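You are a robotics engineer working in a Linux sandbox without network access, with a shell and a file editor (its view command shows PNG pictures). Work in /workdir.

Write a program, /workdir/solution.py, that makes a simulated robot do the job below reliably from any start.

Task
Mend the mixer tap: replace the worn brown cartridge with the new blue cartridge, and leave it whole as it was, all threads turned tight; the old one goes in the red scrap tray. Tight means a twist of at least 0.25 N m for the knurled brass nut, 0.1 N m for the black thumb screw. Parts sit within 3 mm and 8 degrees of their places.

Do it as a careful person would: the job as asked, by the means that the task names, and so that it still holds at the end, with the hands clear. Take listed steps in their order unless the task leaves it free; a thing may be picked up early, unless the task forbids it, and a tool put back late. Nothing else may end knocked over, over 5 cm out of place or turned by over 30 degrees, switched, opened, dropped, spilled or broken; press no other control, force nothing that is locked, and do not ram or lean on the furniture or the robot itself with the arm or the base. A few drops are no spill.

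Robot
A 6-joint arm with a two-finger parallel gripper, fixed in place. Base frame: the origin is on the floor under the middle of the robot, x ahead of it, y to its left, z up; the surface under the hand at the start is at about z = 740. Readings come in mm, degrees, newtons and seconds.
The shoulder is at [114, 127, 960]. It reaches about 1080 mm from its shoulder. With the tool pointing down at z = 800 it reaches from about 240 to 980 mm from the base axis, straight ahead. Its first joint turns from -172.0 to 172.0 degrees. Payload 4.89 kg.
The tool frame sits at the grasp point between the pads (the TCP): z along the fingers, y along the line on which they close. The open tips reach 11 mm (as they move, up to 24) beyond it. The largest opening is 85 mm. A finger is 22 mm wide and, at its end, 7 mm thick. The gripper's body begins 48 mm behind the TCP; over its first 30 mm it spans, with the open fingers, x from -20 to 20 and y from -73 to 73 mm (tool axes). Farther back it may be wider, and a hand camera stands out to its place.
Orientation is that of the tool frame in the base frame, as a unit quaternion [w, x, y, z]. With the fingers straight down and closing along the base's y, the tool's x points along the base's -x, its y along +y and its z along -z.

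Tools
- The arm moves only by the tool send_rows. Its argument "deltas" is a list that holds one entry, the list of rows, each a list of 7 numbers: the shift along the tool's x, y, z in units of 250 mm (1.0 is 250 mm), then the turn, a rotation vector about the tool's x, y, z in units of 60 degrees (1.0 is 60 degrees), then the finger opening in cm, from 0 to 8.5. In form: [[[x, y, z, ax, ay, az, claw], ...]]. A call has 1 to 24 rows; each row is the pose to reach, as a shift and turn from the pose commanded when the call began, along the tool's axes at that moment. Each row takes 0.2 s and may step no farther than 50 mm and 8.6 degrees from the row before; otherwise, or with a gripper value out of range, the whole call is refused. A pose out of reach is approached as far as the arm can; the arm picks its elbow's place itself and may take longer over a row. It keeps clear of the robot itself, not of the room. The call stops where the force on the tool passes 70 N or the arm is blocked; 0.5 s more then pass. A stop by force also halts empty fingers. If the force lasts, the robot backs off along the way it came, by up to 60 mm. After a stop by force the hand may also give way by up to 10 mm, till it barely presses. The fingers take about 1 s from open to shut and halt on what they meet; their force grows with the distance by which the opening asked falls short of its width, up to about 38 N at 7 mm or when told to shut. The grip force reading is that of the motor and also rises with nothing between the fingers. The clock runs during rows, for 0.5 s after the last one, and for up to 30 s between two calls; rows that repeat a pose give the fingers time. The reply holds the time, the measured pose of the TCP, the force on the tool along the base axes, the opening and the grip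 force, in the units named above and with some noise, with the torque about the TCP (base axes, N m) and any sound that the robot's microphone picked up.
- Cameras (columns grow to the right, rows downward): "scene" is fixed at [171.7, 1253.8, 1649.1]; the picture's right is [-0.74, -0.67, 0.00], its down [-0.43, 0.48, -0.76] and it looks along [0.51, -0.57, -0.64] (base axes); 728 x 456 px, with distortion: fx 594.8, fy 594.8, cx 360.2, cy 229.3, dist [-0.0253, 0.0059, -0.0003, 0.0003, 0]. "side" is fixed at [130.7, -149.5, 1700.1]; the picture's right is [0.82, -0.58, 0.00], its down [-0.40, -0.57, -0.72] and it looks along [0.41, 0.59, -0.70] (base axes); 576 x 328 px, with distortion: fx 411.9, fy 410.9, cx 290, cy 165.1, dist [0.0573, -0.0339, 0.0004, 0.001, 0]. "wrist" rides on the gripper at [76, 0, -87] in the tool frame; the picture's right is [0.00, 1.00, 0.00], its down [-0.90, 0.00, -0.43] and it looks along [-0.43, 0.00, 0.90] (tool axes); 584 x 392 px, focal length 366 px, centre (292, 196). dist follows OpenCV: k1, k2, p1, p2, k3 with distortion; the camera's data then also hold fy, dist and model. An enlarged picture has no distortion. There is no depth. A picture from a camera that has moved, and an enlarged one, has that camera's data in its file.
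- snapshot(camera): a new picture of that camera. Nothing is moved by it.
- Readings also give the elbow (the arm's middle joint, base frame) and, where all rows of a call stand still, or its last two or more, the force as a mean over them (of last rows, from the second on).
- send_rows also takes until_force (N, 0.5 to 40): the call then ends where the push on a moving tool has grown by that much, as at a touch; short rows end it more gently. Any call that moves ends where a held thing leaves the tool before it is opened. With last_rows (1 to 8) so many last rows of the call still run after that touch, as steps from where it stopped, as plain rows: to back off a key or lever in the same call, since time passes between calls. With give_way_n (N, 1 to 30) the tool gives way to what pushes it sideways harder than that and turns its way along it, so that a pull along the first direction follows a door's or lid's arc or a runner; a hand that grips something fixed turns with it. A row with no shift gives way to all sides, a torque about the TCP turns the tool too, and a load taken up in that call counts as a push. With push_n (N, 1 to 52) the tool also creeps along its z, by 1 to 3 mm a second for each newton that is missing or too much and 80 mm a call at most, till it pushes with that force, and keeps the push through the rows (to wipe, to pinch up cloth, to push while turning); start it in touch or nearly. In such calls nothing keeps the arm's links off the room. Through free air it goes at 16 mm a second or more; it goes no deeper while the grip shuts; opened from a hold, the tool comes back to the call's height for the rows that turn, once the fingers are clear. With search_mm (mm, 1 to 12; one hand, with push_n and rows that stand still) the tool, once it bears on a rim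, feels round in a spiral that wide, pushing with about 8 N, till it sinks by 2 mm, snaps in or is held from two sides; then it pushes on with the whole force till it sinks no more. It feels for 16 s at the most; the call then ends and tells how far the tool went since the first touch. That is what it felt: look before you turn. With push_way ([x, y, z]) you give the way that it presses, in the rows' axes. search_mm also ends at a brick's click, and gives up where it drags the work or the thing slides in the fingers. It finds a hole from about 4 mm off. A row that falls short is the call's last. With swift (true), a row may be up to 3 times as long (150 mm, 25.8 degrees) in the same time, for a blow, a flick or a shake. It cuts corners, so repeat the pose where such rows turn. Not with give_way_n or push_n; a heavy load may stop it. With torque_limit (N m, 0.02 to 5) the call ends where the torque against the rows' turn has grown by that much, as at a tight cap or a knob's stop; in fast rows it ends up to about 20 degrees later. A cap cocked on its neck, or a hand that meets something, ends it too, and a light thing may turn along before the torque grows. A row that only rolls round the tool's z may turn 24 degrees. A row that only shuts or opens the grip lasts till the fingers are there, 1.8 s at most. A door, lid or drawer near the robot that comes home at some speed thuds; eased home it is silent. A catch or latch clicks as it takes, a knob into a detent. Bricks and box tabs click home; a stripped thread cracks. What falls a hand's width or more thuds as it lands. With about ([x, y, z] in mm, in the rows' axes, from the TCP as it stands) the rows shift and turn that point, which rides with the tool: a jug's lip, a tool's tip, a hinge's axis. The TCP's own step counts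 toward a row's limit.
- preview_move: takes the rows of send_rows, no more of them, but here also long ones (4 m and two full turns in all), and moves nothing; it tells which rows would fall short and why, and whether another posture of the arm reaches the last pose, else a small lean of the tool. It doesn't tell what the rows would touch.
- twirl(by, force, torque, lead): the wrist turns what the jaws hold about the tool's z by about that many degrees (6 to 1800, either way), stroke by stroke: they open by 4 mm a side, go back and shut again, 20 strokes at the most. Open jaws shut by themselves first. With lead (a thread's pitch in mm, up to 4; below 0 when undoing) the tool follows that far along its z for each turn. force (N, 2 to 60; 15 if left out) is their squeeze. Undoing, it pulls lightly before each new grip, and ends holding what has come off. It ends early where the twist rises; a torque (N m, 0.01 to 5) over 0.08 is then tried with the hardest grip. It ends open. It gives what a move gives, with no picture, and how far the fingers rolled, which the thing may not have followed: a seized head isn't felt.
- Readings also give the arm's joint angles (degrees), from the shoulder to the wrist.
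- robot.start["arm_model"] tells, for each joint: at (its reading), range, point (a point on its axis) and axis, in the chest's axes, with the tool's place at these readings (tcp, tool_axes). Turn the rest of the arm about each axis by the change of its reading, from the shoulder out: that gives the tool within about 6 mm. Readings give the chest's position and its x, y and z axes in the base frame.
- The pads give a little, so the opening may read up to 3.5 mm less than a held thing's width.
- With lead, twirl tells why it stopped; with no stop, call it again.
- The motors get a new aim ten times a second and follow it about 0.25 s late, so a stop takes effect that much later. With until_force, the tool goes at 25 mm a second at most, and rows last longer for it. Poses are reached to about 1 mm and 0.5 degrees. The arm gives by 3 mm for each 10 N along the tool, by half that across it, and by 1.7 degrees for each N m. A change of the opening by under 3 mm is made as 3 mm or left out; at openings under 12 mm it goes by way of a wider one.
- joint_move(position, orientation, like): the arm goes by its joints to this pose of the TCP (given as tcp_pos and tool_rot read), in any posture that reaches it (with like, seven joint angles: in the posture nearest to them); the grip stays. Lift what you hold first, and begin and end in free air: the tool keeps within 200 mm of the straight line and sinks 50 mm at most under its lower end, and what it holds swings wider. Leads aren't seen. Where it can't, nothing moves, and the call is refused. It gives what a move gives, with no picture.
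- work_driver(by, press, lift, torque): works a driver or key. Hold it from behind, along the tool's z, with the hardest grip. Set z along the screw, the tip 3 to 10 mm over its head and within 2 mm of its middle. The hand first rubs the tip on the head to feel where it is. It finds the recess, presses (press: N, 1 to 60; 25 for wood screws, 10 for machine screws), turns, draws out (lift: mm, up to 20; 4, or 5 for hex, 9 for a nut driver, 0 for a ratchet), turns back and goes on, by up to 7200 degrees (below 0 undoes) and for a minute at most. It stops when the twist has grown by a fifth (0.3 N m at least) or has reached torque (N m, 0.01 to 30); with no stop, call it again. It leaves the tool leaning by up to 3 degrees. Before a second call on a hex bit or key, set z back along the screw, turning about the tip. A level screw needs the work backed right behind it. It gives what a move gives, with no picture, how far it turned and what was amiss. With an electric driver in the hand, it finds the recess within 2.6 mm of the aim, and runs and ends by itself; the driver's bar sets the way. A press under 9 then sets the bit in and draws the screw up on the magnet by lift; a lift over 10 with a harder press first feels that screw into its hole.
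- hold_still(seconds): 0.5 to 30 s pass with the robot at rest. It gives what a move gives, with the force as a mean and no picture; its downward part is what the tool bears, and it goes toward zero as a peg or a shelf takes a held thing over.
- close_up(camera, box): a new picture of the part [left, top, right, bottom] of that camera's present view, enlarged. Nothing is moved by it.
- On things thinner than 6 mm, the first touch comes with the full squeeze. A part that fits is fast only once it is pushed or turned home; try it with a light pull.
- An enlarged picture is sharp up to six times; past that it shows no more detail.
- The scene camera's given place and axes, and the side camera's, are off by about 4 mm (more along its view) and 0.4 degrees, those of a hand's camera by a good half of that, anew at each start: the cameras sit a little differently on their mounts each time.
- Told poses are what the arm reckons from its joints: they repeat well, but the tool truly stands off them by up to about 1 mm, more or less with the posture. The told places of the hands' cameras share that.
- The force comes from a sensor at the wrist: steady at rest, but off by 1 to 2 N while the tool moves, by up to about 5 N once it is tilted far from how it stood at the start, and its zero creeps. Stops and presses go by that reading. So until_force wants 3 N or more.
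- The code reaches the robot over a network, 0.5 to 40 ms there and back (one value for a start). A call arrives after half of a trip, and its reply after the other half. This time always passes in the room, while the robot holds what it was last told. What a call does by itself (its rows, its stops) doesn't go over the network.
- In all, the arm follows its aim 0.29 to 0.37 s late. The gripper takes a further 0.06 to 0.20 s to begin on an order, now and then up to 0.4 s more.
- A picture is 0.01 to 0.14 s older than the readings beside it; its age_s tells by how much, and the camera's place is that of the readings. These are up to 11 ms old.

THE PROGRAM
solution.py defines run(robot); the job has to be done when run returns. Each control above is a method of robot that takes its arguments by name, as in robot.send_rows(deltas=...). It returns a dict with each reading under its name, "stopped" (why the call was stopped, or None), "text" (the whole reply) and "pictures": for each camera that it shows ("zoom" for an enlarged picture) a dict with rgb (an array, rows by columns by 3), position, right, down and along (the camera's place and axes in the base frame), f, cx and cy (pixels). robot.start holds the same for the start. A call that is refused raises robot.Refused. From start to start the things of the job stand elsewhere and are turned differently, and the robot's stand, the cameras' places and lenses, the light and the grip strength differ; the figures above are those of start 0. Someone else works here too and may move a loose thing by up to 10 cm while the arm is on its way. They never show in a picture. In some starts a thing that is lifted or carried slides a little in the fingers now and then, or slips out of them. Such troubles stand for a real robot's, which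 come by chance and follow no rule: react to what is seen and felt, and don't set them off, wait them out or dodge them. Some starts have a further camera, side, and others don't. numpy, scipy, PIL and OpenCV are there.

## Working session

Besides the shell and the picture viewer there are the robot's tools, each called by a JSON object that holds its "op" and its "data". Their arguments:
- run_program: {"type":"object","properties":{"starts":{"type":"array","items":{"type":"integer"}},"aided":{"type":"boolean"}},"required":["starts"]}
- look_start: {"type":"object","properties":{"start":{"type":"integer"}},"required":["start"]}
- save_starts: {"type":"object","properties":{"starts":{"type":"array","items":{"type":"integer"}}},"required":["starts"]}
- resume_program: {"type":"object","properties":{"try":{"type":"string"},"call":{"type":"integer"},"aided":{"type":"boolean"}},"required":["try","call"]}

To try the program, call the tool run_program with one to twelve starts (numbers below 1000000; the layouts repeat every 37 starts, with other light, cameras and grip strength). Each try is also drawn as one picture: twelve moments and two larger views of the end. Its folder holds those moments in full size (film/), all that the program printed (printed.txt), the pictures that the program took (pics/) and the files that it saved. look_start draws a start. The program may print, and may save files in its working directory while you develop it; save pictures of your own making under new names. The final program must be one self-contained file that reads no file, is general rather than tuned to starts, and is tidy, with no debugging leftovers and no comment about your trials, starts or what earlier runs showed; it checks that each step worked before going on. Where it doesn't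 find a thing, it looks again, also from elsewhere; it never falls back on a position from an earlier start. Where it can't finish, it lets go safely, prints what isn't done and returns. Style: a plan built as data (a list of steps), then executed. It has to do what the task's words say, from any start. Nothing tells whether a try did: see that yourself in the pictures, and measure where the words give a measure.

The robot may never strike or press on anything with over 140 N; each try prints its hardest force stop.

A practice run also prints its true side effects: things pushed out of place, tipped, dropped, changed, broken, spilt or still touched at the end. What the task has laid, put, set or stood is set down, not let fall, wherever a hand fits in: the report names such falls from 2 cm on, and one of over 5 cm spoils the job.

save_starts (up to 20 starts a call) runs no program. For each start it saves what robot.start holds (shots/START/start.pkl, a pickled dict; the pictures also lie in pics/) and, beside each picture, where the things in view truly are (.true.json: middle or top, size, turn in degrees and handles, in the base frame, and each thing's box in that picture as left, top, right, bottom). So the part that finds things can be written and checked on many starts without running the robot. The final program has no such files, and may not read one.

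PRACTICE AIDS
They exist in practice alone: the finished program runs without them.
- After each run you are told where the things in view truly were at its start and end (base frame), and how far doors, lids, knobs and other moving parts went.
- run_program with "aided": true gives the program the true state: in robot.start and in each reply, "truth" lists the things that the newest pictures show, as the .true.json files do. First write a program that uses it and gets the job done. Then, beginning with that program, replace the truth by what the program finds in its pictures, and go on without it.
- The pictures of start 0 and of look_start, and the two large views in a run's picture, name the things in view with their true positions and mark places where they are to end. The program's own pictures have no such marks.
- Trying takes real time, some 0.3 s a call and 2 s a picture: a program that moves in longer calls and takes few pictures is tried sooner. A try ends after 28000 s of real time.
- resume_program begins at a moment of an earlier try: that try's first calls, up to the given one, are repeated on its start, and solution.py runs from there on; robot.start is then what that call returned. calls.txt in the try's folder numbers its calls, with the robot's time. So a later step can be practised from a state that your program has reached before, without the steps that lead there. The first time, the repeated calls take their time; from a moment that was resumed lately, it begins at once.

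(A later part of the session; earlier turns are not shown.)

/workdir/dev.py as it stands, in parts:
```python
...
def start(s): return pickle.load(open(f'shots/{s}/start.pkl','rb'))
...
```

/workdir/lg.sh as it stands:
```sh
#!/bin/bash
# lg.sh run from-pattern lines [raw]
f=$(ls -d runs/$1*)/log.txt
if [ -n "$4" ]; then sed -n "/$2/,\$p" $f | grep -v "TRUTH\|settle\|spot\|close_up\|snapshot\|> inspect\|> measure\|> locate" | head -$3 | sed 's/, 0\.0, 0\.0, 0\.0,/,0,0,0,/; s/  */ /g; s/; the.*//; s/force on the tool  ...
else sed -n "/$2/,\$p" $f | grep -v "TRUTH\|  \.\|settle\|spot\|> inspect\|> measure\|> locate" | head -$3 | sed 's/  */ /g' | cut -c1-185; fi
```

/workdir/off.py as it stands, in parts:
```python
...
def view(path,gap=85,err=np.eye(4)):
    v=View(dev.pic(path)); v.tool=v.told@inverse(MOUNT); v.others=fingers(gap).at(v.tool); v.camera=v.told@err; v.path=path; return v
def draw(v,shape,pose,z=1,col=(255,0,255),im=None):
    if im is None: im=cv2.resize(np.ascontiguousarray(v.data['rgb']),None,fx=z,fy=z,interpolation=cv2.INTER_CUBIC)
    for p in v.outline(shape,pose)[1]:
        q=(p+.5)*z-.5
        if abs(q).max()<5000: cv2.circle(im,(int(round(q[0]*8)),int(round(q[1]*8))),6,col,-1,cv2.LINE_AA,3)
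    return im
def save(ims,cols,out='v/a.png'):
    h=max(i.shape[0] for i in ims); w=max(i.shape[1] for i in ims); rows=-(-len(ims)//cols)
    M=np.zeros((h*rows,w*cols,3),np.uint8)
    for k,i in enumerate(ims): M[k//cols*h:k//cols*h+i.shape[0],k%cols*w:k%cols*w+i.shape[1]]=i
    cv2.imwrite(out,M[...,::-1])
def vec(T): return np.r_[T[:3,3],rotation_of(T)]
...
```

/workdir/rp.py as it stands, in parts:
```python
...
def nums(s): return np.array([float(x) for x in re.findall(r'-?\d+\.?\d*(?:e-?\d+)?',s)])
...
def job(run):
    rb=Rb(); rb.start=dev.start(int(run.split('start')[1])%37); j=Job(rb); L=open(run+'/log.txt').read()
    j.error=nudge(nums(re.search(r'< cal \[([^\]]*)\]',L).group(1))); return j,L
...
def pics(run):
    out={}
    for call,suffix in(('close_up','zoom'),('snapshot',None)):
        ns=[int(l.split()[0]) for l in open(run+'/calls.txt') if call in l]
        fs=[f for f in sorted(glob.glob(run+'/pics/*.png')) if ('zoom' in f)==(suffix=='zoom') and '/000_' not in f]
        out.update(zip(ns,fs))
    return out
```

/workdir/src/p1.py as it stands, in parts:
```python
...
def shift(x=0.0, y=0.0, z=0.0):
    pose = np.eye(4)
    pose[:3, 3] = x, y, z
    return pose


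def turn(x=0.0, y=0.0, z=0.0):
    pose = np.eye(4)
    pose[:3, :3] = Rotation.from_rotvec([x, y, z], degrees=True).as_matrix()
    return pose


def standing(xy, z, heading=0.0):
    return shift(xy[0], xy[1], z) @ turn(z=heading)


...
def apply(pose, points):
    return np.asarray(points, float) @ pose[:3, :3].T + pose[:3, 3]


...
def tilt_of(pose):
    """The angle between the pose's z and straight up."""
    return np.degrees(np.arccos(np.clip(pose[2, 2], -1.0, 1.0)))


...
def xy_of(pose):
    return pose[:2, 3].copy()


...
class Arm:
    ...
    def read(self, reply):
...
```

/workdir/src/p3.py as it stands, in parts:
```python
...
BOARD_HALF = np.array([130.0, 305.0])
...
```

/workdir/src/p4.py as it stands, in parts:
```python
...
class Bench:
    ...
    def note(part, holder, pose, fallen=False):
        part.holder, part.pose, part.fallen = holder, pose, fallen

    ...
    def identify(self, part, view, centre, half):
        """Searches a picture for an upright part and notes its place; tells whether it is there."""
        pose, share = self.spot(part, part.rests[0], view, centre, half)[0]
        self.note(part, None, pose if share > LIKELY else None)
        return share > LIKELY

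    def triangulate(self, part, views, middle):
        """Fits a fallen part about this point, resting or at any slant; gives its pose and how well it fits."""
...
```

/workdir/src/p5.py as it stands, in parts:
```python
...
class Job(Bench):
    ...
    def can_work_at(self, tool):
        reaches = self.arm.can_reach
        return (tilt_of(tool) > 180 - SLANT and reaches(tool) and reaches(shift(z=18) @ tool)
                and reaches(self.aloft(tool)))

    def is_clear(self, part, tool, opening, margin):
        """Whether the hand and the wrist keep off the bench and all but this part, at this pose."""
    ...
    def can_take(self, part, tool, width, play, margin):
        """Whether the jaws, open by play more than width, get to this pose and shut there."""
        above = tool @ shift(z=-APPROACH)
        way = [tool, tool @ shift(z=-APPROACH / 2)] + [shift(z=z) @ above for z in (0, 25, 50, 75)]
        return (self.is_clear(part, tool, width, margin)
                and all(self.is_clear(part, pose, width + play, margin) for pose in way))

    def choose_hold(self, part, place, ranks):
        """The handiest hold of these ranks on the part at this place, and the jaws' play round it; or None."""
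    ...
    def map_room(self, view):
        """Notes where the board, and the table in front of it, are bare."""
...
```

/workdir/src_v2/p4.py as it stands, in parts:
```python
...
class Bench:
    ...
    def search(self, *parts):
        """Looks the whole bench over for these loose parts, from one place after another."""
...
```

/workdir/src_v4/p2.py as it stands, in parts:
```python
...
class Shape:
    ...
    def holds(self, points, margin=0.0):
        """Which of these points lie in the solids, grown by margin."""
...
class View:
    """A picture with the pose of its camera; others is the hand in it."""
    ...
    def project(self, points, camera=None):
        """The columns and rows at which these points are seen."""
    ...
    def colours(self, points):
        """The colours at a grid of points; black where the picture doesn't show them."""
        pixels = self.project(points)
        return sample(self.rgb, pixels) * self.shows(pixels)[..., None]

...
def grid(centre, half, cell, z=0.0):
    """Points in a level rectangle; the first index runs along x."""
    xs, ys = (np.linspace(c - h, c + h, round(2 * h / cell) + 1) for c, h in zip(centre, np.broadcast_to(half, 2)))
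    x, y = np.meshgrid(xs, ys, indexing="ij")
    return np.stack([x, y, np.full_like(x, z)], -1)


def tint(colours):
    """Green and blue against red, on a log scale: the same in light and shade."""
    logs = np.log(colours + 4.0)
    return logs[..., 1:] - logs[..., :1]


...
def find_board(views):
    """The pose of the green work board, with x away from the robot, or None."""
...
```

```bash
cd /workdir && cp -r src src_v5; ./lg.sh 025_start40 "DROP" 42; echo; ./lg.sh 025_start45 "DROP" 18; echo; ./lg.sh 025_start44 "DROP" 14;  ./lg.sh 025_start44 "take cover" 1000 | tail -n +60 | grep -n "cover" | head -30
```

```text
 277.9 #155 DROP worn cartridge 0 6
 281.1 #157 ! set_down forced drop of the worn cartridge [('worn brown cartridge', [735.0, 145.0, 782.0], -180.0, 0, 157)]
 281.1 #157 > recover
 287.4 #160 > seek worn cartridge
 289.4 #162 > survey worn cartridge
 305.8 #171 triangulate 3 [731.99 144.34 782. ] [732.73 144.43 751.85] h0 tilt1 share 0.81
 305.8 #171 < survey True s0.53 worn cartridge at [732.73 144.43 753. ] h173.2 lean0.0 | err[-3.76 -0.4 0. ] 83.2 tilt0
 305.8 #171 < seek None s0.53 worn cartridge at [732.73 144.43 753. ] h173.2 lean0.0 | err[-3.76 -0.4 0. ] 83.2 tilt0
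 305.8 #171 > take worn cartridge
 338.3 #175 < measure True s0.96 worn cartridge at [733.08 144.05 753. ] h89.9 lean0.0 | err[-1.91 0.55 0. ] -0.1 tilt0
 338.3 #175 hold worn cartridge (0, 8, 14, 0, 0)
 338.3 #175 > surround worn cartridge
 346.7 #178 < measure True s0.97 worn cartridge at [733.38 144.21 753. ] h90.1 lean0.0 | err[-1.62 0.71 0. ] 0.1 tilt0
 357.8 #185 > lift worn cartridge
 360.7 #188 < inspect True s0.98 worn cartridge at [732.71 144.57 862.89] h90.4 lean0.1 rel[ 0.92 -0.58 -67.2 -0.23 -0.44 -89.71] | err[-1.29 0.04 0.89] 0.4 tilt0
 362.3 #191 < measure True s1.00 scrap tray at [733.79 144.58 749. ] h178.4 lean0.0 | err[-2.21 0.58 0. ] 0.4 tilt0
 362.3 #191 > set_down worn cartridge
 366.0 #194 < inspect True s1.00 worn cartridge at [733.39 144.52 777.66] h90.2 lean0.2 rel[ 1.18 -0.29 -67.44 -0.14 -0.43 -89.72] | err[-1.64 0.13 0.65] 0.2 tilt0
 374.8 #201 < measure True s0.97 scrap tray at [735.81 144.6 749. ] h178.4 lean0.0 | err[-0.19 0.6 0. ] 0.4 tilt0
 377.5 #204 < measure True s0.93 worn cartridge at [733.9 144.57 753. ] h89.8 lean0.0 | err[-2.09 0.07 0. ] -0.2 tilt0
 377.5 #204 > offer new cartridge
 377.5 #204 > take new cartridge
 384.0 #207 < measure True s0.95 new cartridge at [767.07 229.55 749. ] h-147.1 lean0.0 | err[-2.19 -0.27 0. ] -0.1 tilt0
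 384.0 #207 hold new cartridge (0, 8, 14, 0, 0)
 384.0 #207 > surround new cartridge
 393.1 #211 < measure True s0.98 new cartridge at [767.84 229.25 749. ] h-147.6 lean0.0 | err[-1.42 -0.55 0. ] -0.6 tilt0
 401.8 #215 > lift new cartridge
 404.7 #218 < inspect True s0.97 new cartridge at [767.04 229.35 863.44] h-147.7 lean0.3 rel[ 0.03 0.26 -67.16 -0.4 0.39 89.79] | err[-1.39 0.51 1.44] -0.7 tilt0
 406.6 #221 < measure True s0.84 tap at [829.83 378.14 749. ] h-166.2 lean0.0 | err[-1.01 1.04 0. ] -0.2 tilt0
 409.7 #223 < inspect True s1.00 new cartridge at [829.27 378.3 862.86] h-166.2 lean0.4 rel[ 0.22 0.27 -66.84 -0.36 0.56 89.54] | err[-1.27 0.13 0.86] -0.2 tilt0
 429.2 #237 > is_seated new cartridge
 429.2 #237 > gauge new cartridge
 430.4 #240 < measure True s0.81 tap at [829.94 378.1 749. ] h-166.1 lean0.0 | err[-0.9 0.98 0. ] -0.1 tilt0
 430.4 #241 < gauge True s0.97 new cartridge at [829.83 378.53 821.05] h-165.5 lean0.5 rel[-0. -0.45 72.05 -0.44 -0.24 0.62] | err[-1.44 -0.03 0.06] 0.5 tilt0
 430.4 #241 > offer nut
 430.4 #241 > take nut
 441.9 #245 < measure True s0.81 nut at [848.98 137.58 749. ] h0.0 lean0.0 | err[-1.02 0.58 -0.5 ] 120.0 tilt0
 441.9 #245 hold nut (2, 42, 12, 45, 148)
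 441.9 #245 > surround nut
 450.5 #249 < measure True s0.76 nut at [848.96 137.98 749. ] h0.0 lean0.0 | err[-1.04 0.98 -0.5 ] 120.0 tilt0
 457.0 #252 > lift nut
 469.5 #258 < inspect True s0.85 nut at [829.17 168.55 903.12] h119.9 lean0.7 FALLEN rel[ 10.22 1.41 -27.69 0.2 -45.73 -0.11] | err[-3.72 3.44 0.62] -120.1 tilt0

 238.3 #128 DROP nut 0 6
 241.9 #130 ! lay_aside forced drop of the nut [('knurled brass nut', [774.0, 373.0, 864.0], 6.0, 36, 130)]
 241.9 #130 > recover
 244.7 #132 > seek nut
 246.6 #134 > survey nut
 265.3 #143 triangulate 3 [826.31 341.05 784.5 ] [853.04 359.82 779.12] h-179 tilt95 share 0.00
 265.3 #143 < survey False s0.34 
 265.3 #143 > survey nut
 300.3 #147 triangulate 1 [784.75 821.39 753.5 ] [802.85 845.27 748.04] h-126 tilt127 share 0.65
 300.3 #147 < survey False s0.48 
 300.3 #147 > gauge nut
 325.7 #150 < measure False s0.48 tap at [774.35 367.47 749. ] h-177.5 lean0.0 | err[0.67 0.2 0. ] -0.5 tilt0
 325.7 #151 < gauge False s0.33 nut at [774.35 367.47 829. ] h-177.5 lean0.0 rel[ 0. 0. 80. 0. 0. 0.] | err[ 0.35 -5.53 -21.5 ] -93.5 tilt36
 325.7 #151 > gauge nut
 333.0 #155 < measure False s0.40 tap at [774.35 367.47 749. ] h-177.5 lean0.0 | err[0.67 0.2 0. ] -0.5 tilt0
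 333.0 #156 < gauge False s0.34 nut at [774.35 367.47 829. ] h-177.5 lean0.0 rel[ 0. 0. 80. 0. 0. 0.] | err[ 0.35 -5.53 -21.5 ] -93.5 tilt36
 333.0 #156 > survey nut tap
 357.4 #166 triangulate 3 [774.35 367.47 854.5 ] [774.22 365.48 853.15] h-90 tilt37 share 0.82

 168.3 #93 DROP cover 1 7
 172.0 #95 ! set_down forced drop of the cover [('chrome cover', [797.0, 544.0, 767.0], -66.0, 180, 95)]
 172.0 #95 > recover
 180.8 #99 > seek cover
 182.7 #101 > survey cover
 199.9 #110 triangulate 3 [797.9 543.13 767. ] [797.35 544.47 785.03] h-10 tilt179 share 0.81
 199.9 #110 < survey True s0.81 cover at [797.35 544.47 785.03] h28.5 lean179.0 FALLEN | err[0.62 0.62 0.03] -175.5 tilt180
 199.9 #110 < seek None s0.81 cover at [797.35 544.47 785.03] h28.5 lean179.0 FALLEN | err[0.62 0.62 0.03] -175.5 tilt180
 199.9 #110 > undo nut
 232.6 #114 < measure True s0.87 tap at [798.59 390.72 749. ] h159.6 lean0.0 | err[0.75 0.07 0. ] -0.4 tilt0
 232.6 #114 > surround nut
 279.0 #133 > is_fast
 283.4 #137 < is_fast False
 283.4 #137 > lift nut
28: 532.4 #308 > offer cover
29: 532.4 #308 > take cover
30: 538.6 #312 < measure True s0.72 cover at [797.48 544.51 785.03] h28.1 lean179.0 FALLEN | err[ 0.75 -0.34 0.03] -175.9 tilt180
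31: 538.6 #312 hold cover (3, 48, 14, 46, 210)
32: 538.6 #312 > surround cover
33: 542.9 #315 < measure True s0.62 cover at [798.15 544.31 785.03] h40.1 lean179.0 FALLEN | err[ 1.39 -0.5 0.03] -163.9 tilt180
34: 551.2 #320 > lift cover
35: 563.3 #326 < inspect True s0.93 cover at [768.31 530.43 933.46] h-151.7 lean179.0 FALLEN rel[ -8.95 -0.1 -4.33 163.42 4.64 71.31] | err[ 0.01 -0.67 0.46] 4.3 tilt180
36: 563.3 #326 > lay_aside cover
37: 566.8 #328 > set_down cover
38: 571.2 #331 < inspect True s0.70 cover at [803.41 174.99 798.95] h-43.5 lean89.1 FALLEN rel[ -8.28 -0.41 -5.49 162.56 4.71 73.13] | err[-0.14 0.04 -0.75] 166.5 tilt91
39: 579.5 #335 > take cover
40: 581.8 #338 < measure True s0.53 cover at [805.71 173.48 773. ] h-29.9 lean90.0 FALLEN | err[0.11 0.45 0. ] -179.9 tilt90
41: 581.8 #338 hold cover (2, 48, 14, 45, 140)
42: 581.8 #338 > surround cover
43: 586.5 #341 < measure False s0.33 cover at [805.71 173.48 773. ] h-29.9 lean90.0 FALLEN | err[ 46.11 -24.55 0. ] 179.1 tilt90
44: 586.5 #341 ! surround the cover is no longer where it was [('chrome cover', [744.0, 207.0, 773.0], -119.0, 90, 341)]
45: 586.5 #341 > recover
46: 593.2 #343 > offer cover
47: 593.2 #343 > take cover
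48: 595.5 #346 < measure False s0.21 cover at [805.71 173.48 773. ] h-29.9 lean90.0 FALLEN | err[ 53.11 -29.55 0. ] 179.1 tilt90
49: 599.0 #350 < measure False s0.17 cover at [805.71 173.48 773. ] h-29.9 lean90.0 FALLEN | err[ 53.11 -29.55 0. ] 179.1 tilt90
50: 599.0 #350 > seek cover
51: 603.1 #353 > survey cover
54: 621.1 #362 > survey cover
57: 661.1 #372 > gauge cover
59: 694.0 #377 < gauge False s0.47 cover at [798.95 390.99 827. ] h159.6 lean0.0 rel[ 0. 0. 78. 0. 0. 0.] | err[ 61.95 178.99 72. ] 8.6 tilt90
60: 694.0 #377 > gauge cover
62: 701.1 #382 < gauge False s0.43 cover at [798.63 390.83 827. ] h159.5 lean0.0 rel[ 0. 0. 78. 0. 0. 0.] | err[ 61.63 178.83 72. ] 8.5 tilt90
63: 701.1 #382 > survey cover tap
```

```bash
cd /workdir && grep -h "< \(measure\|survey\|inspect\)\|hold\|DROP\| ! " runs/025_start40/log.txt | sed 's/  */ /g' | cut -c1-150 | sed -n '1,200p' | grep -v "tap at" | sed -n '1,14p;26,60p'; grep -h " hold " runs/025*/log.txt | awk '{$1="";$2="";print}' | sort | uniq -c | sort -rn | head -30
```

```text
 114.7 #58 hold lever (0, 32, 14, 0, 0)
 129.2 #67 < inspect True s0.93 lever at [830.87 378.27 905.75] h-165.7 lean3.2 rel[ -0.66 -0.02 -25.05 -0.16 3.29 0.15] | err[-1.2 -0.01 1.19] 0.3 ti
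 135.0 #72 < inspect True s0.89 lever at [799.91 498.74 778.99] h-150.4 lean16.6 rel[ -0.93 -0.29 -25.03 -0.16 3.87 -0.19] | err[-2.12 -0.57 0.44] -0.
 145.0 #79 hold cover (0, 48, 14, 0, 0)
 160.8 #87 < inspect True s0.95 cover at [830.37 377.85 896.89] h-165.7 lean0.7 rel[ 0.22 -0.49 -33.12 0.12 -0.56 -22.34] | err[-1.46 -0.03 -0.12] 0.3
 166.9 #92 < inspect True s0.92 cover at [852.22 256.3 773.83] h179.9 lean0.1 rel[ 0.47 -0.16 -33.26 0.07 -0.61 -22.34] | err[-0.77 0.29 -0.17] -0.1 t
 233.3 #126 < inspect True s0.90 nut at [830.77 378.2 900.65] h-165.7 lean0.6 rel[ 0.5 0.18 -29.35 1.16 0.33 -167.78] | err[-0.35 0.12 1.15] 120.3 til
 246.1 #134 < inspect True s0.95 nut at [848.53 137.66 773.3 ] h0.0 lean0.4 rel[ 1.45 -0.06 -29.99 1.27 0.02 -167.78] | err[-1.46 0.55 0.8 ] 120.0 til
 257.1 #141 hold worn cartridge (0, 8, 14, 0, 0)
 272.0 #150 < inspect True s0.99 worn cartridge at [830.06 377.54 862.27] h-167.1 lean0.3 rel[ 0.02 -0.06 -67.83 0.16 0.48 -91.22] | err[-0.5 0.07 1.2
 275.8 #154 < measure True s1.00 scrap tray at [733.81 144.43 749. ] h178.4 lean0.0 | err[-2.19 0.43 0. ] 0.4 tilt0
 277.9 #155 DROP worn cartridge 0 6
 281.1 #157 ! set_down forced drop of the worn cartridge [('worn brown cartridge', [735.0, 145.0, 782.0], -180.0, 0, 157)]
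 305.8 #171 < survey True s0.53 worn cartridge at [732.73 144.43 753. ] h173.2 lean0.0 | err[-3.76 -0.4 0. ] 83.2 tilt0
 404.7 #218 < inspect True s0.97 new cartridge at [767.04 229.35 863.44] h-147.7 lean0.3 rel[ 0.03 0.26 -67.16 -0.4 0.39 89.79] | err[-1.39 0.51 1.44]
 409.7 #223 < inspect True s1.00 new cartridge at [829.27 378.3 862.86] h-166.2 lean0.4 rel[ 0.22 0.27 -66.84 -0.36 0.56 89.54] | err[-1.27 0.13 0.86]
 441.9 #245 < measure True s0.81 nut at [848.98 137.58 749. ] h0.0 lean0.0 | err[-1.02 0.58 -0.5 ] 120.0 tilt0
 441.9 #245 hold nut (2, 42, 12, 45, 148)
 450.5 #249 < measure True s0.76 nut at [848.96 137.98 749. ] h0.0 lean0.0 | err[-1.04 0.98 -0.5 ] 120.0 tilt0
 469.5 #258 < inspect True s0.85 nut at [829.17 168.55 903.12] h119.9 lean0.7 FALLEN rel[ 10.22 1.41 -27.69 0.2 -45.73 -0.11] | err[-3.72 3.44 0.62] -
 482.5 #264 < inspect True s0.85 nut at [703.22 292.34 773.77] h-180.0 lean0.4 FALLEN rel[ 10.27 0.96 -27.43 0.14 -45.69 -0.15] | err[-5.86 -0.62 0.27
 492.9 #271 < measure True s0.86 nut at [707.67 292.84 749. ] h180.0 lean0.0 | err[-1.33 0.84 -0.5 ] -120.0 tilt0
 492.9 #271 hold nut (0, 41.5, 14, 0, 0)
 498.3 #274 < measure True s0.76 nut at [708.49 292.84 749. ] h180.0 lean0.0 | err[-0.51 0.84 -0.5 ] -120.0 tilt0
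 506.3 #280 < inspect True s0.97 nut at [707.26 292.05 900.31] h180.0 lean1.1 rel[ 0.89 -0.08 -29.2 0.12 -0.98 -30.13] | err[-1.51 0.17 0.8 ] -120.0 t
 506.3 #280 DROP nut 2 8
 510.8 #282 ! locate forced drop of the nut [('mixer tap', [802.0, 370.0, 794.0], -76.0, 0, 282)]
 536.9 #304 < survey False s0.45 
 586.6 #316 < survey True s0.40 nut at [810.66 208.75 770.08] h172.3 lean90.3 FALLEN | err[-1.72 -0.44 -0. ] 0.3 tilt90
 619.1 #320 < measure True s0.82 nut at [810.39 208.97 770.08] h172.3 lean90.3 FALLEN | err[-1.99 -0.21 -0. ] 0.3 tilt90
 619.1 #320 hold nut (3, 42, 12, 30, 214)
 624.0 #323 < measure True s0.66 nut at [812.11 208.43 770.08] h172.2 lean90.3 FALLEN | err[-0.27 -0.74 -0. ] 0.2 tilt90
 641.5 #332 < inspect True s0.79 nut at [835.05 204.96 916.98] h-168.5 lean97.6 FALLEN rel[ -6.89 0.63 -11.1 -156.03 0.45 -89.48] | err[-1.19 -0.11 4.
 649.2 #337 < inspect True s0.71 nut at [729.52 270.14 795.06] h-40.2 lean88.8 FALLEN rel[ -6.83 -0.31 -11.11 -155.13 0.25 -90.83] | err[-0.18 -0.13 5
 659.3 #344 < measure True s0.88 nut at [727.47 269.22 770. ] h-30.6 lean90.0 FALLEN | err[-2.15 0.09 1. ] -179.6 tilt90
 659.3 #344 hold nut (2, 42, 14, 47, 140)
 665.0 #347 < measure True s0.59 nut at [725.59 269.97 770. ] h-31.0 lean90.0 FALLEN | err[-3.98 0.92 1. ] -180.0 tilt90
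 684.7 #357 < inspect True s0.97 nut at [696.85 278.02 916.99] h-114.5 lean88.4 FALLEN rel[ -8.31 0.09 -26.73 -66.57 -0.57 -166.73] | err[-0.79 -0.15 
 695.4 #364 < inspect True s0.99 nut at [717.5 276.43 774.11] h-90.2 lean0.1 FALLEN rel[ -7.66 0.34 -26.85 -66.85 -0.59 -166.64] | err[-1.47 -0.57 0.6
 707.4 #372 < measure True s0.83 nut at [717.16 275.87 749. ] h-90.0 lean0.0 | err[-1.84 -0.13 -0.5 ] -135.0 tilt0
 707.4 #372 hold nut (0, 41.5, 14, 0, 0)
 712.3 #375 < measure True s0.73 nut at [717.94 276.3 749. ] h-90.0 lean0.0 | err[-1.06 0.3 -0.5 ] -135.0 tilt0
 722.6 #383 < inspect True s0.94 nut at [716.23 275.69 901.01] h-90.0 lean1.5 rel[ 1.4 -0.56 -28.49 -0.53 -1.41 60.34] | err[-1.47 -0.14 1.51] -135.0 
 728.8 #388 < inspect True s0.93 nut at [831.19 376.23 900.95] h-90.3 lean0.3 rel[ 1.47 -0.31 -28.93 -0.58 -1.45 60.34] | err[-1.82 0.18 0.45] -134.3 
 827.0 #446 < measure True s0.89 cover at [854.83 251.83 749. ] h180.0 lean0.0 | err[-2.17 -0.17 0. ] -5.0 tilt0
 827.0 #446 hold cover (0, 48, 14, 0, 0)
 831.9 #449 < measure True s0.79 cover at [855.57 251.91 749. ] h180.0 lean0.0 | err[-1.43 -0.09 0. ] -5.0 tilt0
 840.7 #455 < inspect True s0.95 cover at [855.04 251.33 897.31] h-180.0 lean0.7 rel[ 0.12 -0.05 -33.29 0.38 -0.66 -22.48] | err[-0.77 0.42 0.31] -4.0
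 847.0 #460 < inspect True s0.92 cover at [828.58 377.59 897.32] h-165.9 lean0.3 rel[ 0.06 -0.5 -33.19 0.23 -0.69 -22.48] | err[-0.49 0.52 -0.68] -4.9
     23   hold cover (0, 48, 14, 0, 0)
     14   hold nut (0, 41.5, 14, 0, 0)
     14   hold new cartridge (0, 8, 14, 0, 0)
     13   hold worn cartridge (0, 8, 14, 0, 0)
     12   hold lever (0, 32, 14, 0, 0)
     10   hold lever (0, 32, 14, 16, 0)
      7   hold nut None
      6   hold nut (2, 42, 14, 45, 140)
      1   hold worn cartridge None
      1   hold worn cartridge (3, 25.0, 12, 15, 214)
      1   hold worn cartridge (2, 25.0, 14, 45, 144)
      1   hold worn cartridge (2, 25.0, 12, 45, 148)
      1   hold worn cartridge (0, 8, 14, 0, 2)
      1   hold nut (3, 42, 14, 0, 210)
      1   hold nut (3, 42, 12, 30, 214)
      1   hold nut (2, 42, 14, 47, 140)
      1   hold nut (2, 42, 14, 45, 144)
      1   hold nut (2, 42, 12, 45, 148)
      1   hold new cartridge (3, 58, 7, 45, 234)
      1   hold new cartridge (2, 25.0, 14, 47, 144)
      1   hold new cartridge (2, 25.0, 14, 45, 144)
      1   hold cover (3, 48, 14, 46, 210)
      1   hold cover (3, 48, 14, 45, 210)
      1   hold cover (2, 48, 14, 47, 140)
      1   hold cover (2, 48, 14, 45, 140)
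```

View /workdir/runs/025_start40/film.png

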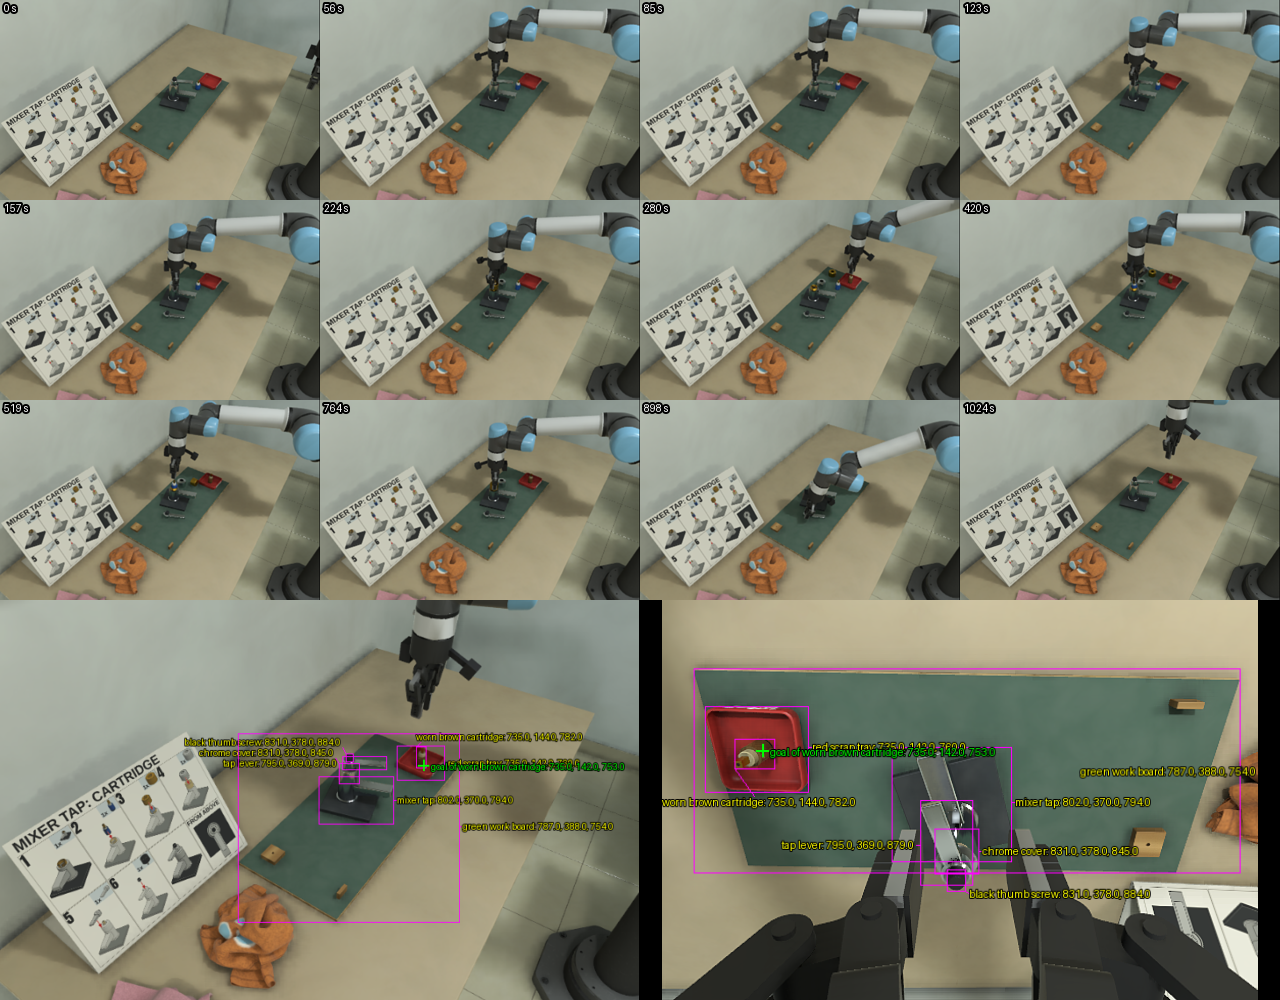

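```bash
cd /workdir && cat >> rp.py <<'E'
def setup(name):
    run=glob.glob('runs/'+name+'*')[0]; P=pics(run); j,L=job(run)
    j.board=find_board([View(q) for _,q in j.robot.start['pictures'].items() if _!='wrist'])
    v=view(P[min(k for k in P if 'wrist' in P[k])]); j.green=np.median(tint(v.colours(apply(j.board, grid((0, 0), BOARD_HALF - 20, 8)))), (0, 1))
    for k in ('tap','tray','new'): j.identify(j.parts[k],v,xy_of(j.board),(270,400))
    v.camera=v.told@j.error; j.map_room(v)
    m=re.search(r'< cal .* tap at \[([^\]]*)\] h(\S+)',L); j.tap.pose=standing(nums(m[1]),749,float(m[2]))
    return j,L,P
E
cat > e4.py <<'E'
exec(open('rp.py').read())
j,L,P=setup('025_start40'); p=j.parts
print(vec(j.board))
j.note(p['nut'],None,standing((849,137.6),749,0)); j.note(p['cover'],None,standing((854,252),749,180)); j.note(p['old'],None,standing((734,144),753,90))
j.note(p['lever'],None,standing((800,498),749,-150)@p['lever'].rests[0]); j.note(p['new'],j.tap,shift(z=72))
nut=p['nut']; h=j.choose_hold(nut,nut.pose,range(5)); print(h[0].rank)
for h in nut.holds[:12]:
    t=nut.pose@h.pose; print(j.can_work_at(t),j.can_take(nut,t,41.5,14,5),j.is_clear(nut,t,41.5,5))
E
python3 e4.py; grep -n "nut" runs/025_start40/log.txt | sed -n 1,40p | cut -c1-170; sed -n '/#245 .*measure/,/#250/p' runs/025_start40/log.txt | cut -c1-200
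```

```text
[781.17 391.74 749.     0.     0.    -1.58]
0
False True True
True True True
True True True
True True True
True True True
True True True
True True True
True True True
True True True
True True True
True True True
True True True
177: 175.0 #96  > undo nut
178: 175.0 #96   > locate nut
188: 176.6 #99   > surround nut
215: 230.4 #123 > lift nut
216: 231.8 #124    TRUTH knurled brass nut [832.0, 378.0, 847.0] #123 -> [832.0, 378.0, 862.0] 164.0 0
218: 233.3 #125    TRUTH knurled brass nut [832.0, 378.0, 862.0] #124 -> [831.0, 378.0, 913.0] 164.0 0
220: 233.3 #125  > inspect nut
222: 233.3 #126  < inspect True s0.90 nut at [830.77 378.2  900.65] h-165.7 lean0.6 rel[   0.5     0.18  -29.35    1.16    0.33 -167.78] | err[-0.35  0.12  1.15] 120.3 ti
223: 233.3 #126 > lay_aside nut
225: 238.3 #128    TRUTH knurled brass nut [831.0, 378.0, 913.0] #127 -> [765.0, 601.0, 914.0] 14.0 7
229: 242.5 #130    TRUTH knurled brass nut [765.0, 601.0, 914.0] #129 -> [895.0, 137.0, 912.0] -17.0 0
233: 242.5 #131  > set_down nut
234: 244.3 #132     TRUTH knurled brass nut [895.0, 137.0, 913.0] #131 -> [850.0, 137.0, 912.0] -30.0 1
236: 246.1 #133     TRUTH knurled brass nut [850.0, 137.0, 912.0] #132 -> [850.0, 137.0, 786.0] -30.0 1
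238: 246.1 #133   > inspect nut
240: 246.1 #134   < inspect True s0.95 nut at [848.53 137.66 773.3 ] h0.0 lean0.4 rel[   1.45   -0.06  -29.99    1.27    0.02 -167.78] | err[-1.46  0.55  0.8 ] 120.0 tilt
241: 248.2 #135     TRUTH knurled brass nut [850.0, 137.0, 786.0] #134 -> [850.0, 137.0, 768.0] -30.0 1
243: 249.9 #136     TRUTH knurled brass nut [850.0, 137.0, 768.0] #135 -> [850.0, 137.0, 763.0] -30.0 1
329: 338.3 #174     settle nut [848.76 137.25 749.  ] h0 share 0.81
409: 384.0 #206      settle nut [848.51 137.44 749.  ] h0 share 0.89
477: 430.4 #239     settle nut [848.64 137.7  749.  ] h0 share 0.48
478: 430.4 #239      settle nut [848.63 137.71 749.  ] h0 share 0.48
479: 430.4 #239      settle nut [848.63 137.69 749.  ] h0 share 0.48
480: 430.4 #239      settle nut [857.2  173.68 749.  ] h0 share 0.00
481: 430.4 #239      settle nut [862.76 143.65 749.  ] h0 share 0.38
482: 430.4 #239     spot nut [848.63 137.71 749.  ] share 0.48
495: 430.4 #241 > offer nut
496: 430.4 #241  > take nut
497: 430.4 #241   > locate nut
503: 441.9 #244      settle nut [849.03 137.51 749.  ] h0 share 0.87
505: 441.9 #244    > measure nut
507: 441.9 #245       settle nut [848.98 137.58 749.  ] h0 share 0.81
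508: 441.9 #245    < measure True s0.81 nut at [848.98 137.58 749.  ] h0.0 lean0.0 | err[-1.02  0.58 -0.5 ] 120.0 tilt0
509: 441.9 #245     hold nut (2, 42, 12, 45, 148)
510: 441.9 #245   > surround nut
514: 450.5 #248    > measure nut
516: 450.5 #249       settle nut [848.96 137.98 749.  ] h0 share 0.76
517: 450.5 #249    < measure True s0.76 nut at [848.96 137.98 749.  ] h0.0 lean0.0 | err[-1.04  0.98 -0.5 ] 120.0 tilt0
521: 457.0 #252   > lift nut
522: 458.3 #253      TRUTH knurled brass nut [850.0, 137.0, 763.0] #252 -> [850.0, 137.0, 771.0] -30.0 0
 441.9 #245    < measure True s0.81 nut at [848.98 137.58 749.  ] h0.0 lean0.0 | err[-1.02  0.58 -0.5 ] 120.0 tilt0
 441.9 #245     hold nut (2, 42, 12, 45, 148)
 441.9 #245   > surround nut
 446.8 #246      .3 [0.0, 0.0, 0.0, 0.0, 0.0, 49.9, 54.0]  p[849.6, 136.8, 930.3] j49.8 F[-0.6, -0.1, -0.8] T0.0 g54.0
 448.9 #247      .7 [48.1, 8.6, 0.0, 4.0, -44.9, 9.8, 54.0]  p[825.1, 179.2, 930.3] j69.8 F[-2.0, 1.7, 0.7] T0.06 g54.0
 450.5 #248      .5 [86.0, 0.0, 86.0, -0.0, 0.0, -0.0, 54.0]  p[824.9, 179.0, 808.8] j69.8 F[-2.4, 1.6, 1.3] T0.09 g54.0
 450.5 #248    > measure nut
 450.5 #249       .close_up {'camera': 'wrist', 'box': [205, 132, 385, 254]}
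 450.5 #249       settle nut [848.96 137.98 749.  ] h0 share 0.76
 450.5 #249    < measure True s0.76 nut at [848.96 137.98 749.  ] h0.0 lean0.0 | err[-1.04  0.98 -0.5 ] 120.0 tilt0
 453.9 #250      .12 [0.9, 0.3, 44.7, -0.0, -0.0, 0.0, 54.0] {'until_force': 4.0} p[840.9, 151.9, 776.3] j66.7 F[-2.1, 2.2, 1.4] T0.04 g54.0
```

```bash
cd /workdir && sed -n '395,412p;468,505p' runs/025_start40/log.txt | cut -c1-150
```

```text
 377.5 #203    .snapshot {'camera': 'wrist'}
 377.5 #203    settle worn cartridge [733.85 144.56 753.  ] h90 share 0.85
 377.5 #203    settle new cartridge [767.13 229.86 749.  ] h-147 share 0.96
 377.5 #203    settle scrap tray [736.34 144.71 749.  ] h178 share 0.99
 377.5 #203  > measure worn cartridge
 377.5 #204     .close_up {'camera': 'wrist', 'box': [226, 97, 357, 185]}
 377.5 #204     settle worn cartridge [733.9  144.57 753.  ] h90 share 0.93
 377.5 #204  < measure True s0.93 worn cartridge at [733.9  144.57 753.  ] h89.8 lean0.0 | err[-2.09  0.07  0.  ] -0.2 tilt0
 377.5 #204 > offer new cartridge
 377.5 #204  > take new cartridge
 377.5 #204   > locate new cartridge
 384.0 #205      .3 [-30.1, 82.9, 0.0, 0.0, 0.0, -6.6, 20.0]  p[761.8, 231.3, 929.4] j-0.1 F[-0.4, -0.5, -0.5] T-0.01 g19.9
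 384.0 #206      .snapshot {'camera': 'wrist'}
 384.0 #206      settle worn cartridge [733.72 144.26 753.  ] h90 share 0.91
 384.0 #206      settle nut [848.51 137.44 749.  ] h0 share 0.89
 384.0 #206      settle new cartridge [767.03 229.62 749.  ] h-147 share 0.81
 384.0 #206      settle scrap tray [737.6  144.15 749.  ] h179 share 0.70
 384.0 #206    > measure new cartridge
 429.2 #237   .4 [0.1, -0.4, -41.0, -0.0, -0.0, 0.0, 20.0]  p[831.3, 378.5, 929.6] j92.8 F[-0.6, -0.2, -1.1] T-0.01 g19.9
 429.2 #237 > is_seated new cartridge
 429.2 #237  > gauge new cartridge
 430.4 #238     .2 [-0.1, -2.3, 0.0, -0.6, -0.1, -0.1, 20.0]  p[828.3, 377.7, 929.7] j92.9 F[-0.1, 0.3, -0.9] T0.0 g19.9
 430.4 #239     .snapshot {'camera': 'wrist'}
 430.4 #239     settle tap [829.91 378.1  749.  ] h-166 share 0.82
 430.4 #239     settle worn cartridge [744.5  140.51 753.  ] h82 share 0.00
 430.4 #239      settle worn cartridge [861.25 118.04 749.  ] h157 share 0.78
 430.4 #239     spot worn cartridge [861.25 118.04 749.  ] share 0.78
 430.4 #239     settle nut [848.64 137.7  749.  ] h0 share 0.48
 430.4 #239      settle nut [848.63 137.71 749.  ] h0 share 0.48
 430.4 #239      settle nut [848.63 137.69 749.  ] h0 share 0.48
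 430.4 #239      settle nut [857.2  173.68 749.  ] h0 share 0.00
 430.4 #239      settle nut [862.76 143.65 749.  ] h0 share 0.38
 430.4 #239     spot nut [848.63 137.71 749.  ] share 0.48
 430.4 #239     settle scrap tray [733.85 151.12 749.  ] h173 share 0.41
 430.4 #239      settle scrap tray [706.58 163.41 749.  ] h179 share 0.00
 430.4 #239      settle scrap tray [706.07 143.84 749.  ] h179 share 0.45
 430.4 #239      settle scrap tray [736.24 168.12 749.  ] h179 share 0.53
 430.4 #239      settle scrap tray [706.74 169.67 749.  ] h179 share 0.00
 430.4 #239     spot scrap tray [736.24 168.12 749.  ] share 0.53
 430.4 #239   > measure tap
 430.4 #240      .close_up {'camera': 'wrist', 'box': [178, 78, 414, 237]}
 430.4 #240      settle tap [829.94 378.1  749.  ] h-166 share 0.81
 430.4 #240   < measure True s0.81 tap at [829.94 378.1  749.  ] h-166.1 lean0.0 | err[-0.9   0.98  0.  ] -0.1 tilt0
 430.4 #241     .close_up {'camera': 'wrist', 'box': [187, 108, 402, 252]}
 430.4 #241  < gauge True s0.97 new cartridge at [829.83 378.53 821.05] h-165.5 lean0.5 rel[-0.   -0.45 72.05 -0.44 -0.24  0.62] | err[-1.44 -0.03  0.
 430.4 #241 > offer nut
 430.4 #241  > take nut
 430.4 #241   > locate nut
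 439.9 #242      .4 [0.0, 0.0, 0.0, 0.0, 0.0, -72.9, 20.0]  p[828.4, 377.8, 929.5] j19.6 F[0.2, 0.3, -0.8] T-0.01 g19.9
 441.9 #243      .7 [-31.7, -239.4, -0.0, 0.0, 0.0, -3.0, 20.0]  p[849.6, 136.4, 930.4] j0.0 F[-0.1, 0.3, -0.8] T-0.01 g19.9
 441.9 #244      .snapshot {'camera': 'wrist'}
 441.9 #244      settle worn cartridge [852.75 127.5  749.  ] h168 share 0.00
 441.9 #244      spot worn cartridge None share 0.00
 441.9 #244      settle nut [849.03 137.51 749.  ] h0 share 0.87
 441.9 #244      settle cover [851.99 258.16 749.  ] h180 share 0.78
 441.9 #244    > measure nut
```

```bash
cd /workdir && grep "triangulate\|< survey\|< seek\| ! " runs/025_start44/log.txt | sed 's/  */ /g' | cut -c1-170 | sed -n 4,30p; cat > e2.py <<'E'
exec(open('rp.py').read())
j,L,P=setup('025_start44'); p=j.parts['cover']; ims=[]
for k in 'old nut cover lever screw new'.split(): j.note(j.parts[k],None,None)
p.fallen=True
ns=[k for k in sorted(P) if k<=362 and 'zoom' not in P[k]][-3:]
V=[view(P[k],85,j.error) for k in ns]
pose,share=j.triangulate(p,V,np.array([740,210,773.])); print(share,pose[:3,3],tilt_of(pose))
for v in V:
    c=v.project(apply(pose,(0,0,18))); x,y=int(np.clip(c[0]-50,0,584-100)),int(np.clip(c[1]-50,0,392-100))
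    ims.append(draw(v,p.plain,pose,5)[5*y:5*y+500,5*x:5*x+500])
pose=standing((805.71,173.48),773,-29.9)@turn(y=90)
for n in (338,331,326):
    ims.append(cv2.resize(view(P[n]).data['rgb'],(500,335)))
save(ims,3)
E
python3 e2.py
```

```text
 199.9 #110 < seek None s0.81 cover at [797.35 544.47 785.03] h28.5 lean179.0 FALLEN | err[0.62 0.62 0.03] -175.5 tilt180
 291.3 #142 ! lay_aside forced drop of the nut [('knurled brass nut', [798.0, 391.0, 847.0], 31.0, 0, 142)]
 295.6 #148 < seek None s0.93 nut at [797.88 390.62 835.05] h159.5 lean0.6 rel[ 0.49 0.6 86.05 0.43 -0.46 -0. ] | err[ 0.02 -0.33 1.55] -141.5 tilt0
 586.5 #341 ! surround the cover is no longer where it was [('chrome cover', [744.0, 207.0, 773.0], -119.0, 90, 341)]
 621.1 #362 triangulate 3 [1001.32 385.78 764. ] [1035.7 358.41 751.37] h106 tilt102 share 0.00
 621.1 #362 < survey False s0.14 
 661.1 #372 triangulate 3 [733.61 206.23 767. ] [753.14 203.23 772.27] h-29 tilt90 share 0.61
 661.1 #372 < survey False s0.34 
 714.7 #392 triangulate 3 [798.73 390.98 857. ] [797.66 389.65 845.28] h38 tilt147 share 0.00
 714.7 #392 < survey False s0.41 
 755.5 #395 < survey False s0.34 
 765.2 #405 triangulate 3 [739.07 210.1 767. ] [724.52 219.15 773.2 ] h150 tilt88 share 0.62
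 765.2 #405 < survey False s0.38 
 816.7 #418 triangulate 3 [1043.15 -72.79 764. ] [1063.49 -88.52 741.4 ] h140 tilt60 share 0.00
 816.7 #418 < survey False s0.06 
 855.6 #428 triangulate 3 [1078.31 -91.61 764. ] [1046.01 -89.72 779. ] h145 tilt56 share 0.00
 855.6 #428 < survey False s0.21 
 900.6 #432 < survey False s0.36 
 904.2 #435 triangulate 1 [989.9 542.08 764. ] [992.11 545.87 734.94] h-76 tilt79 share 0.72
 904.2 #435 < survey True s0.34 cover at [992.11 545.87 734.94] h-78.7 lean78.9 FALLEN | err[251.64 351.19 -34.6 ] 130.3 tilt90
 904.2 #435 < seek None s0.34 cover at [992.11 545.87 734.94] h-78.7 lean78.9 FALLEN | err[251.64 351.19 -34.6 ] 130.3 tilt90
 938.5 #443 triangulate 1 [980.76 538.12 764. ] [996.19 546.2 735.83] h-76 tilt79 share 0.72
 938.5 #443 < survey True s0.36 cover at [996.19 546.2 735.83] h-78.9 lean78.8 FALLEN | err[255.81 351.53 -33.67] 130.1 tilt90
 938.5 #443 < seek None s0.36 cover at [996.19 546.2 735.83] h-78.9 lean78.8 FALLEN | err[255.81 351.53 -33.67] 130.1 tilt90
 973.8 #451 triangulate 1 [981.45 540.35 764. ] [990.65 543.88 741. ] h-76 tilt79 share 0.76
 973.8 #451 < survey True s0.39 cover at [990.65 543.88 741. ] h-79.0 lean78.8 FALLEN | err[250.26 349.21 -28.51] 130.0 tilt90
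 973.8 #451 < seek None s0.39 cover at [990.65 543.88 741. ] h-79.0 lean78.8 FALLEN | err[250.26 349.21 -28.51] 130.0 tilt90
0.0 [716. 186. 749.] 0.0
```

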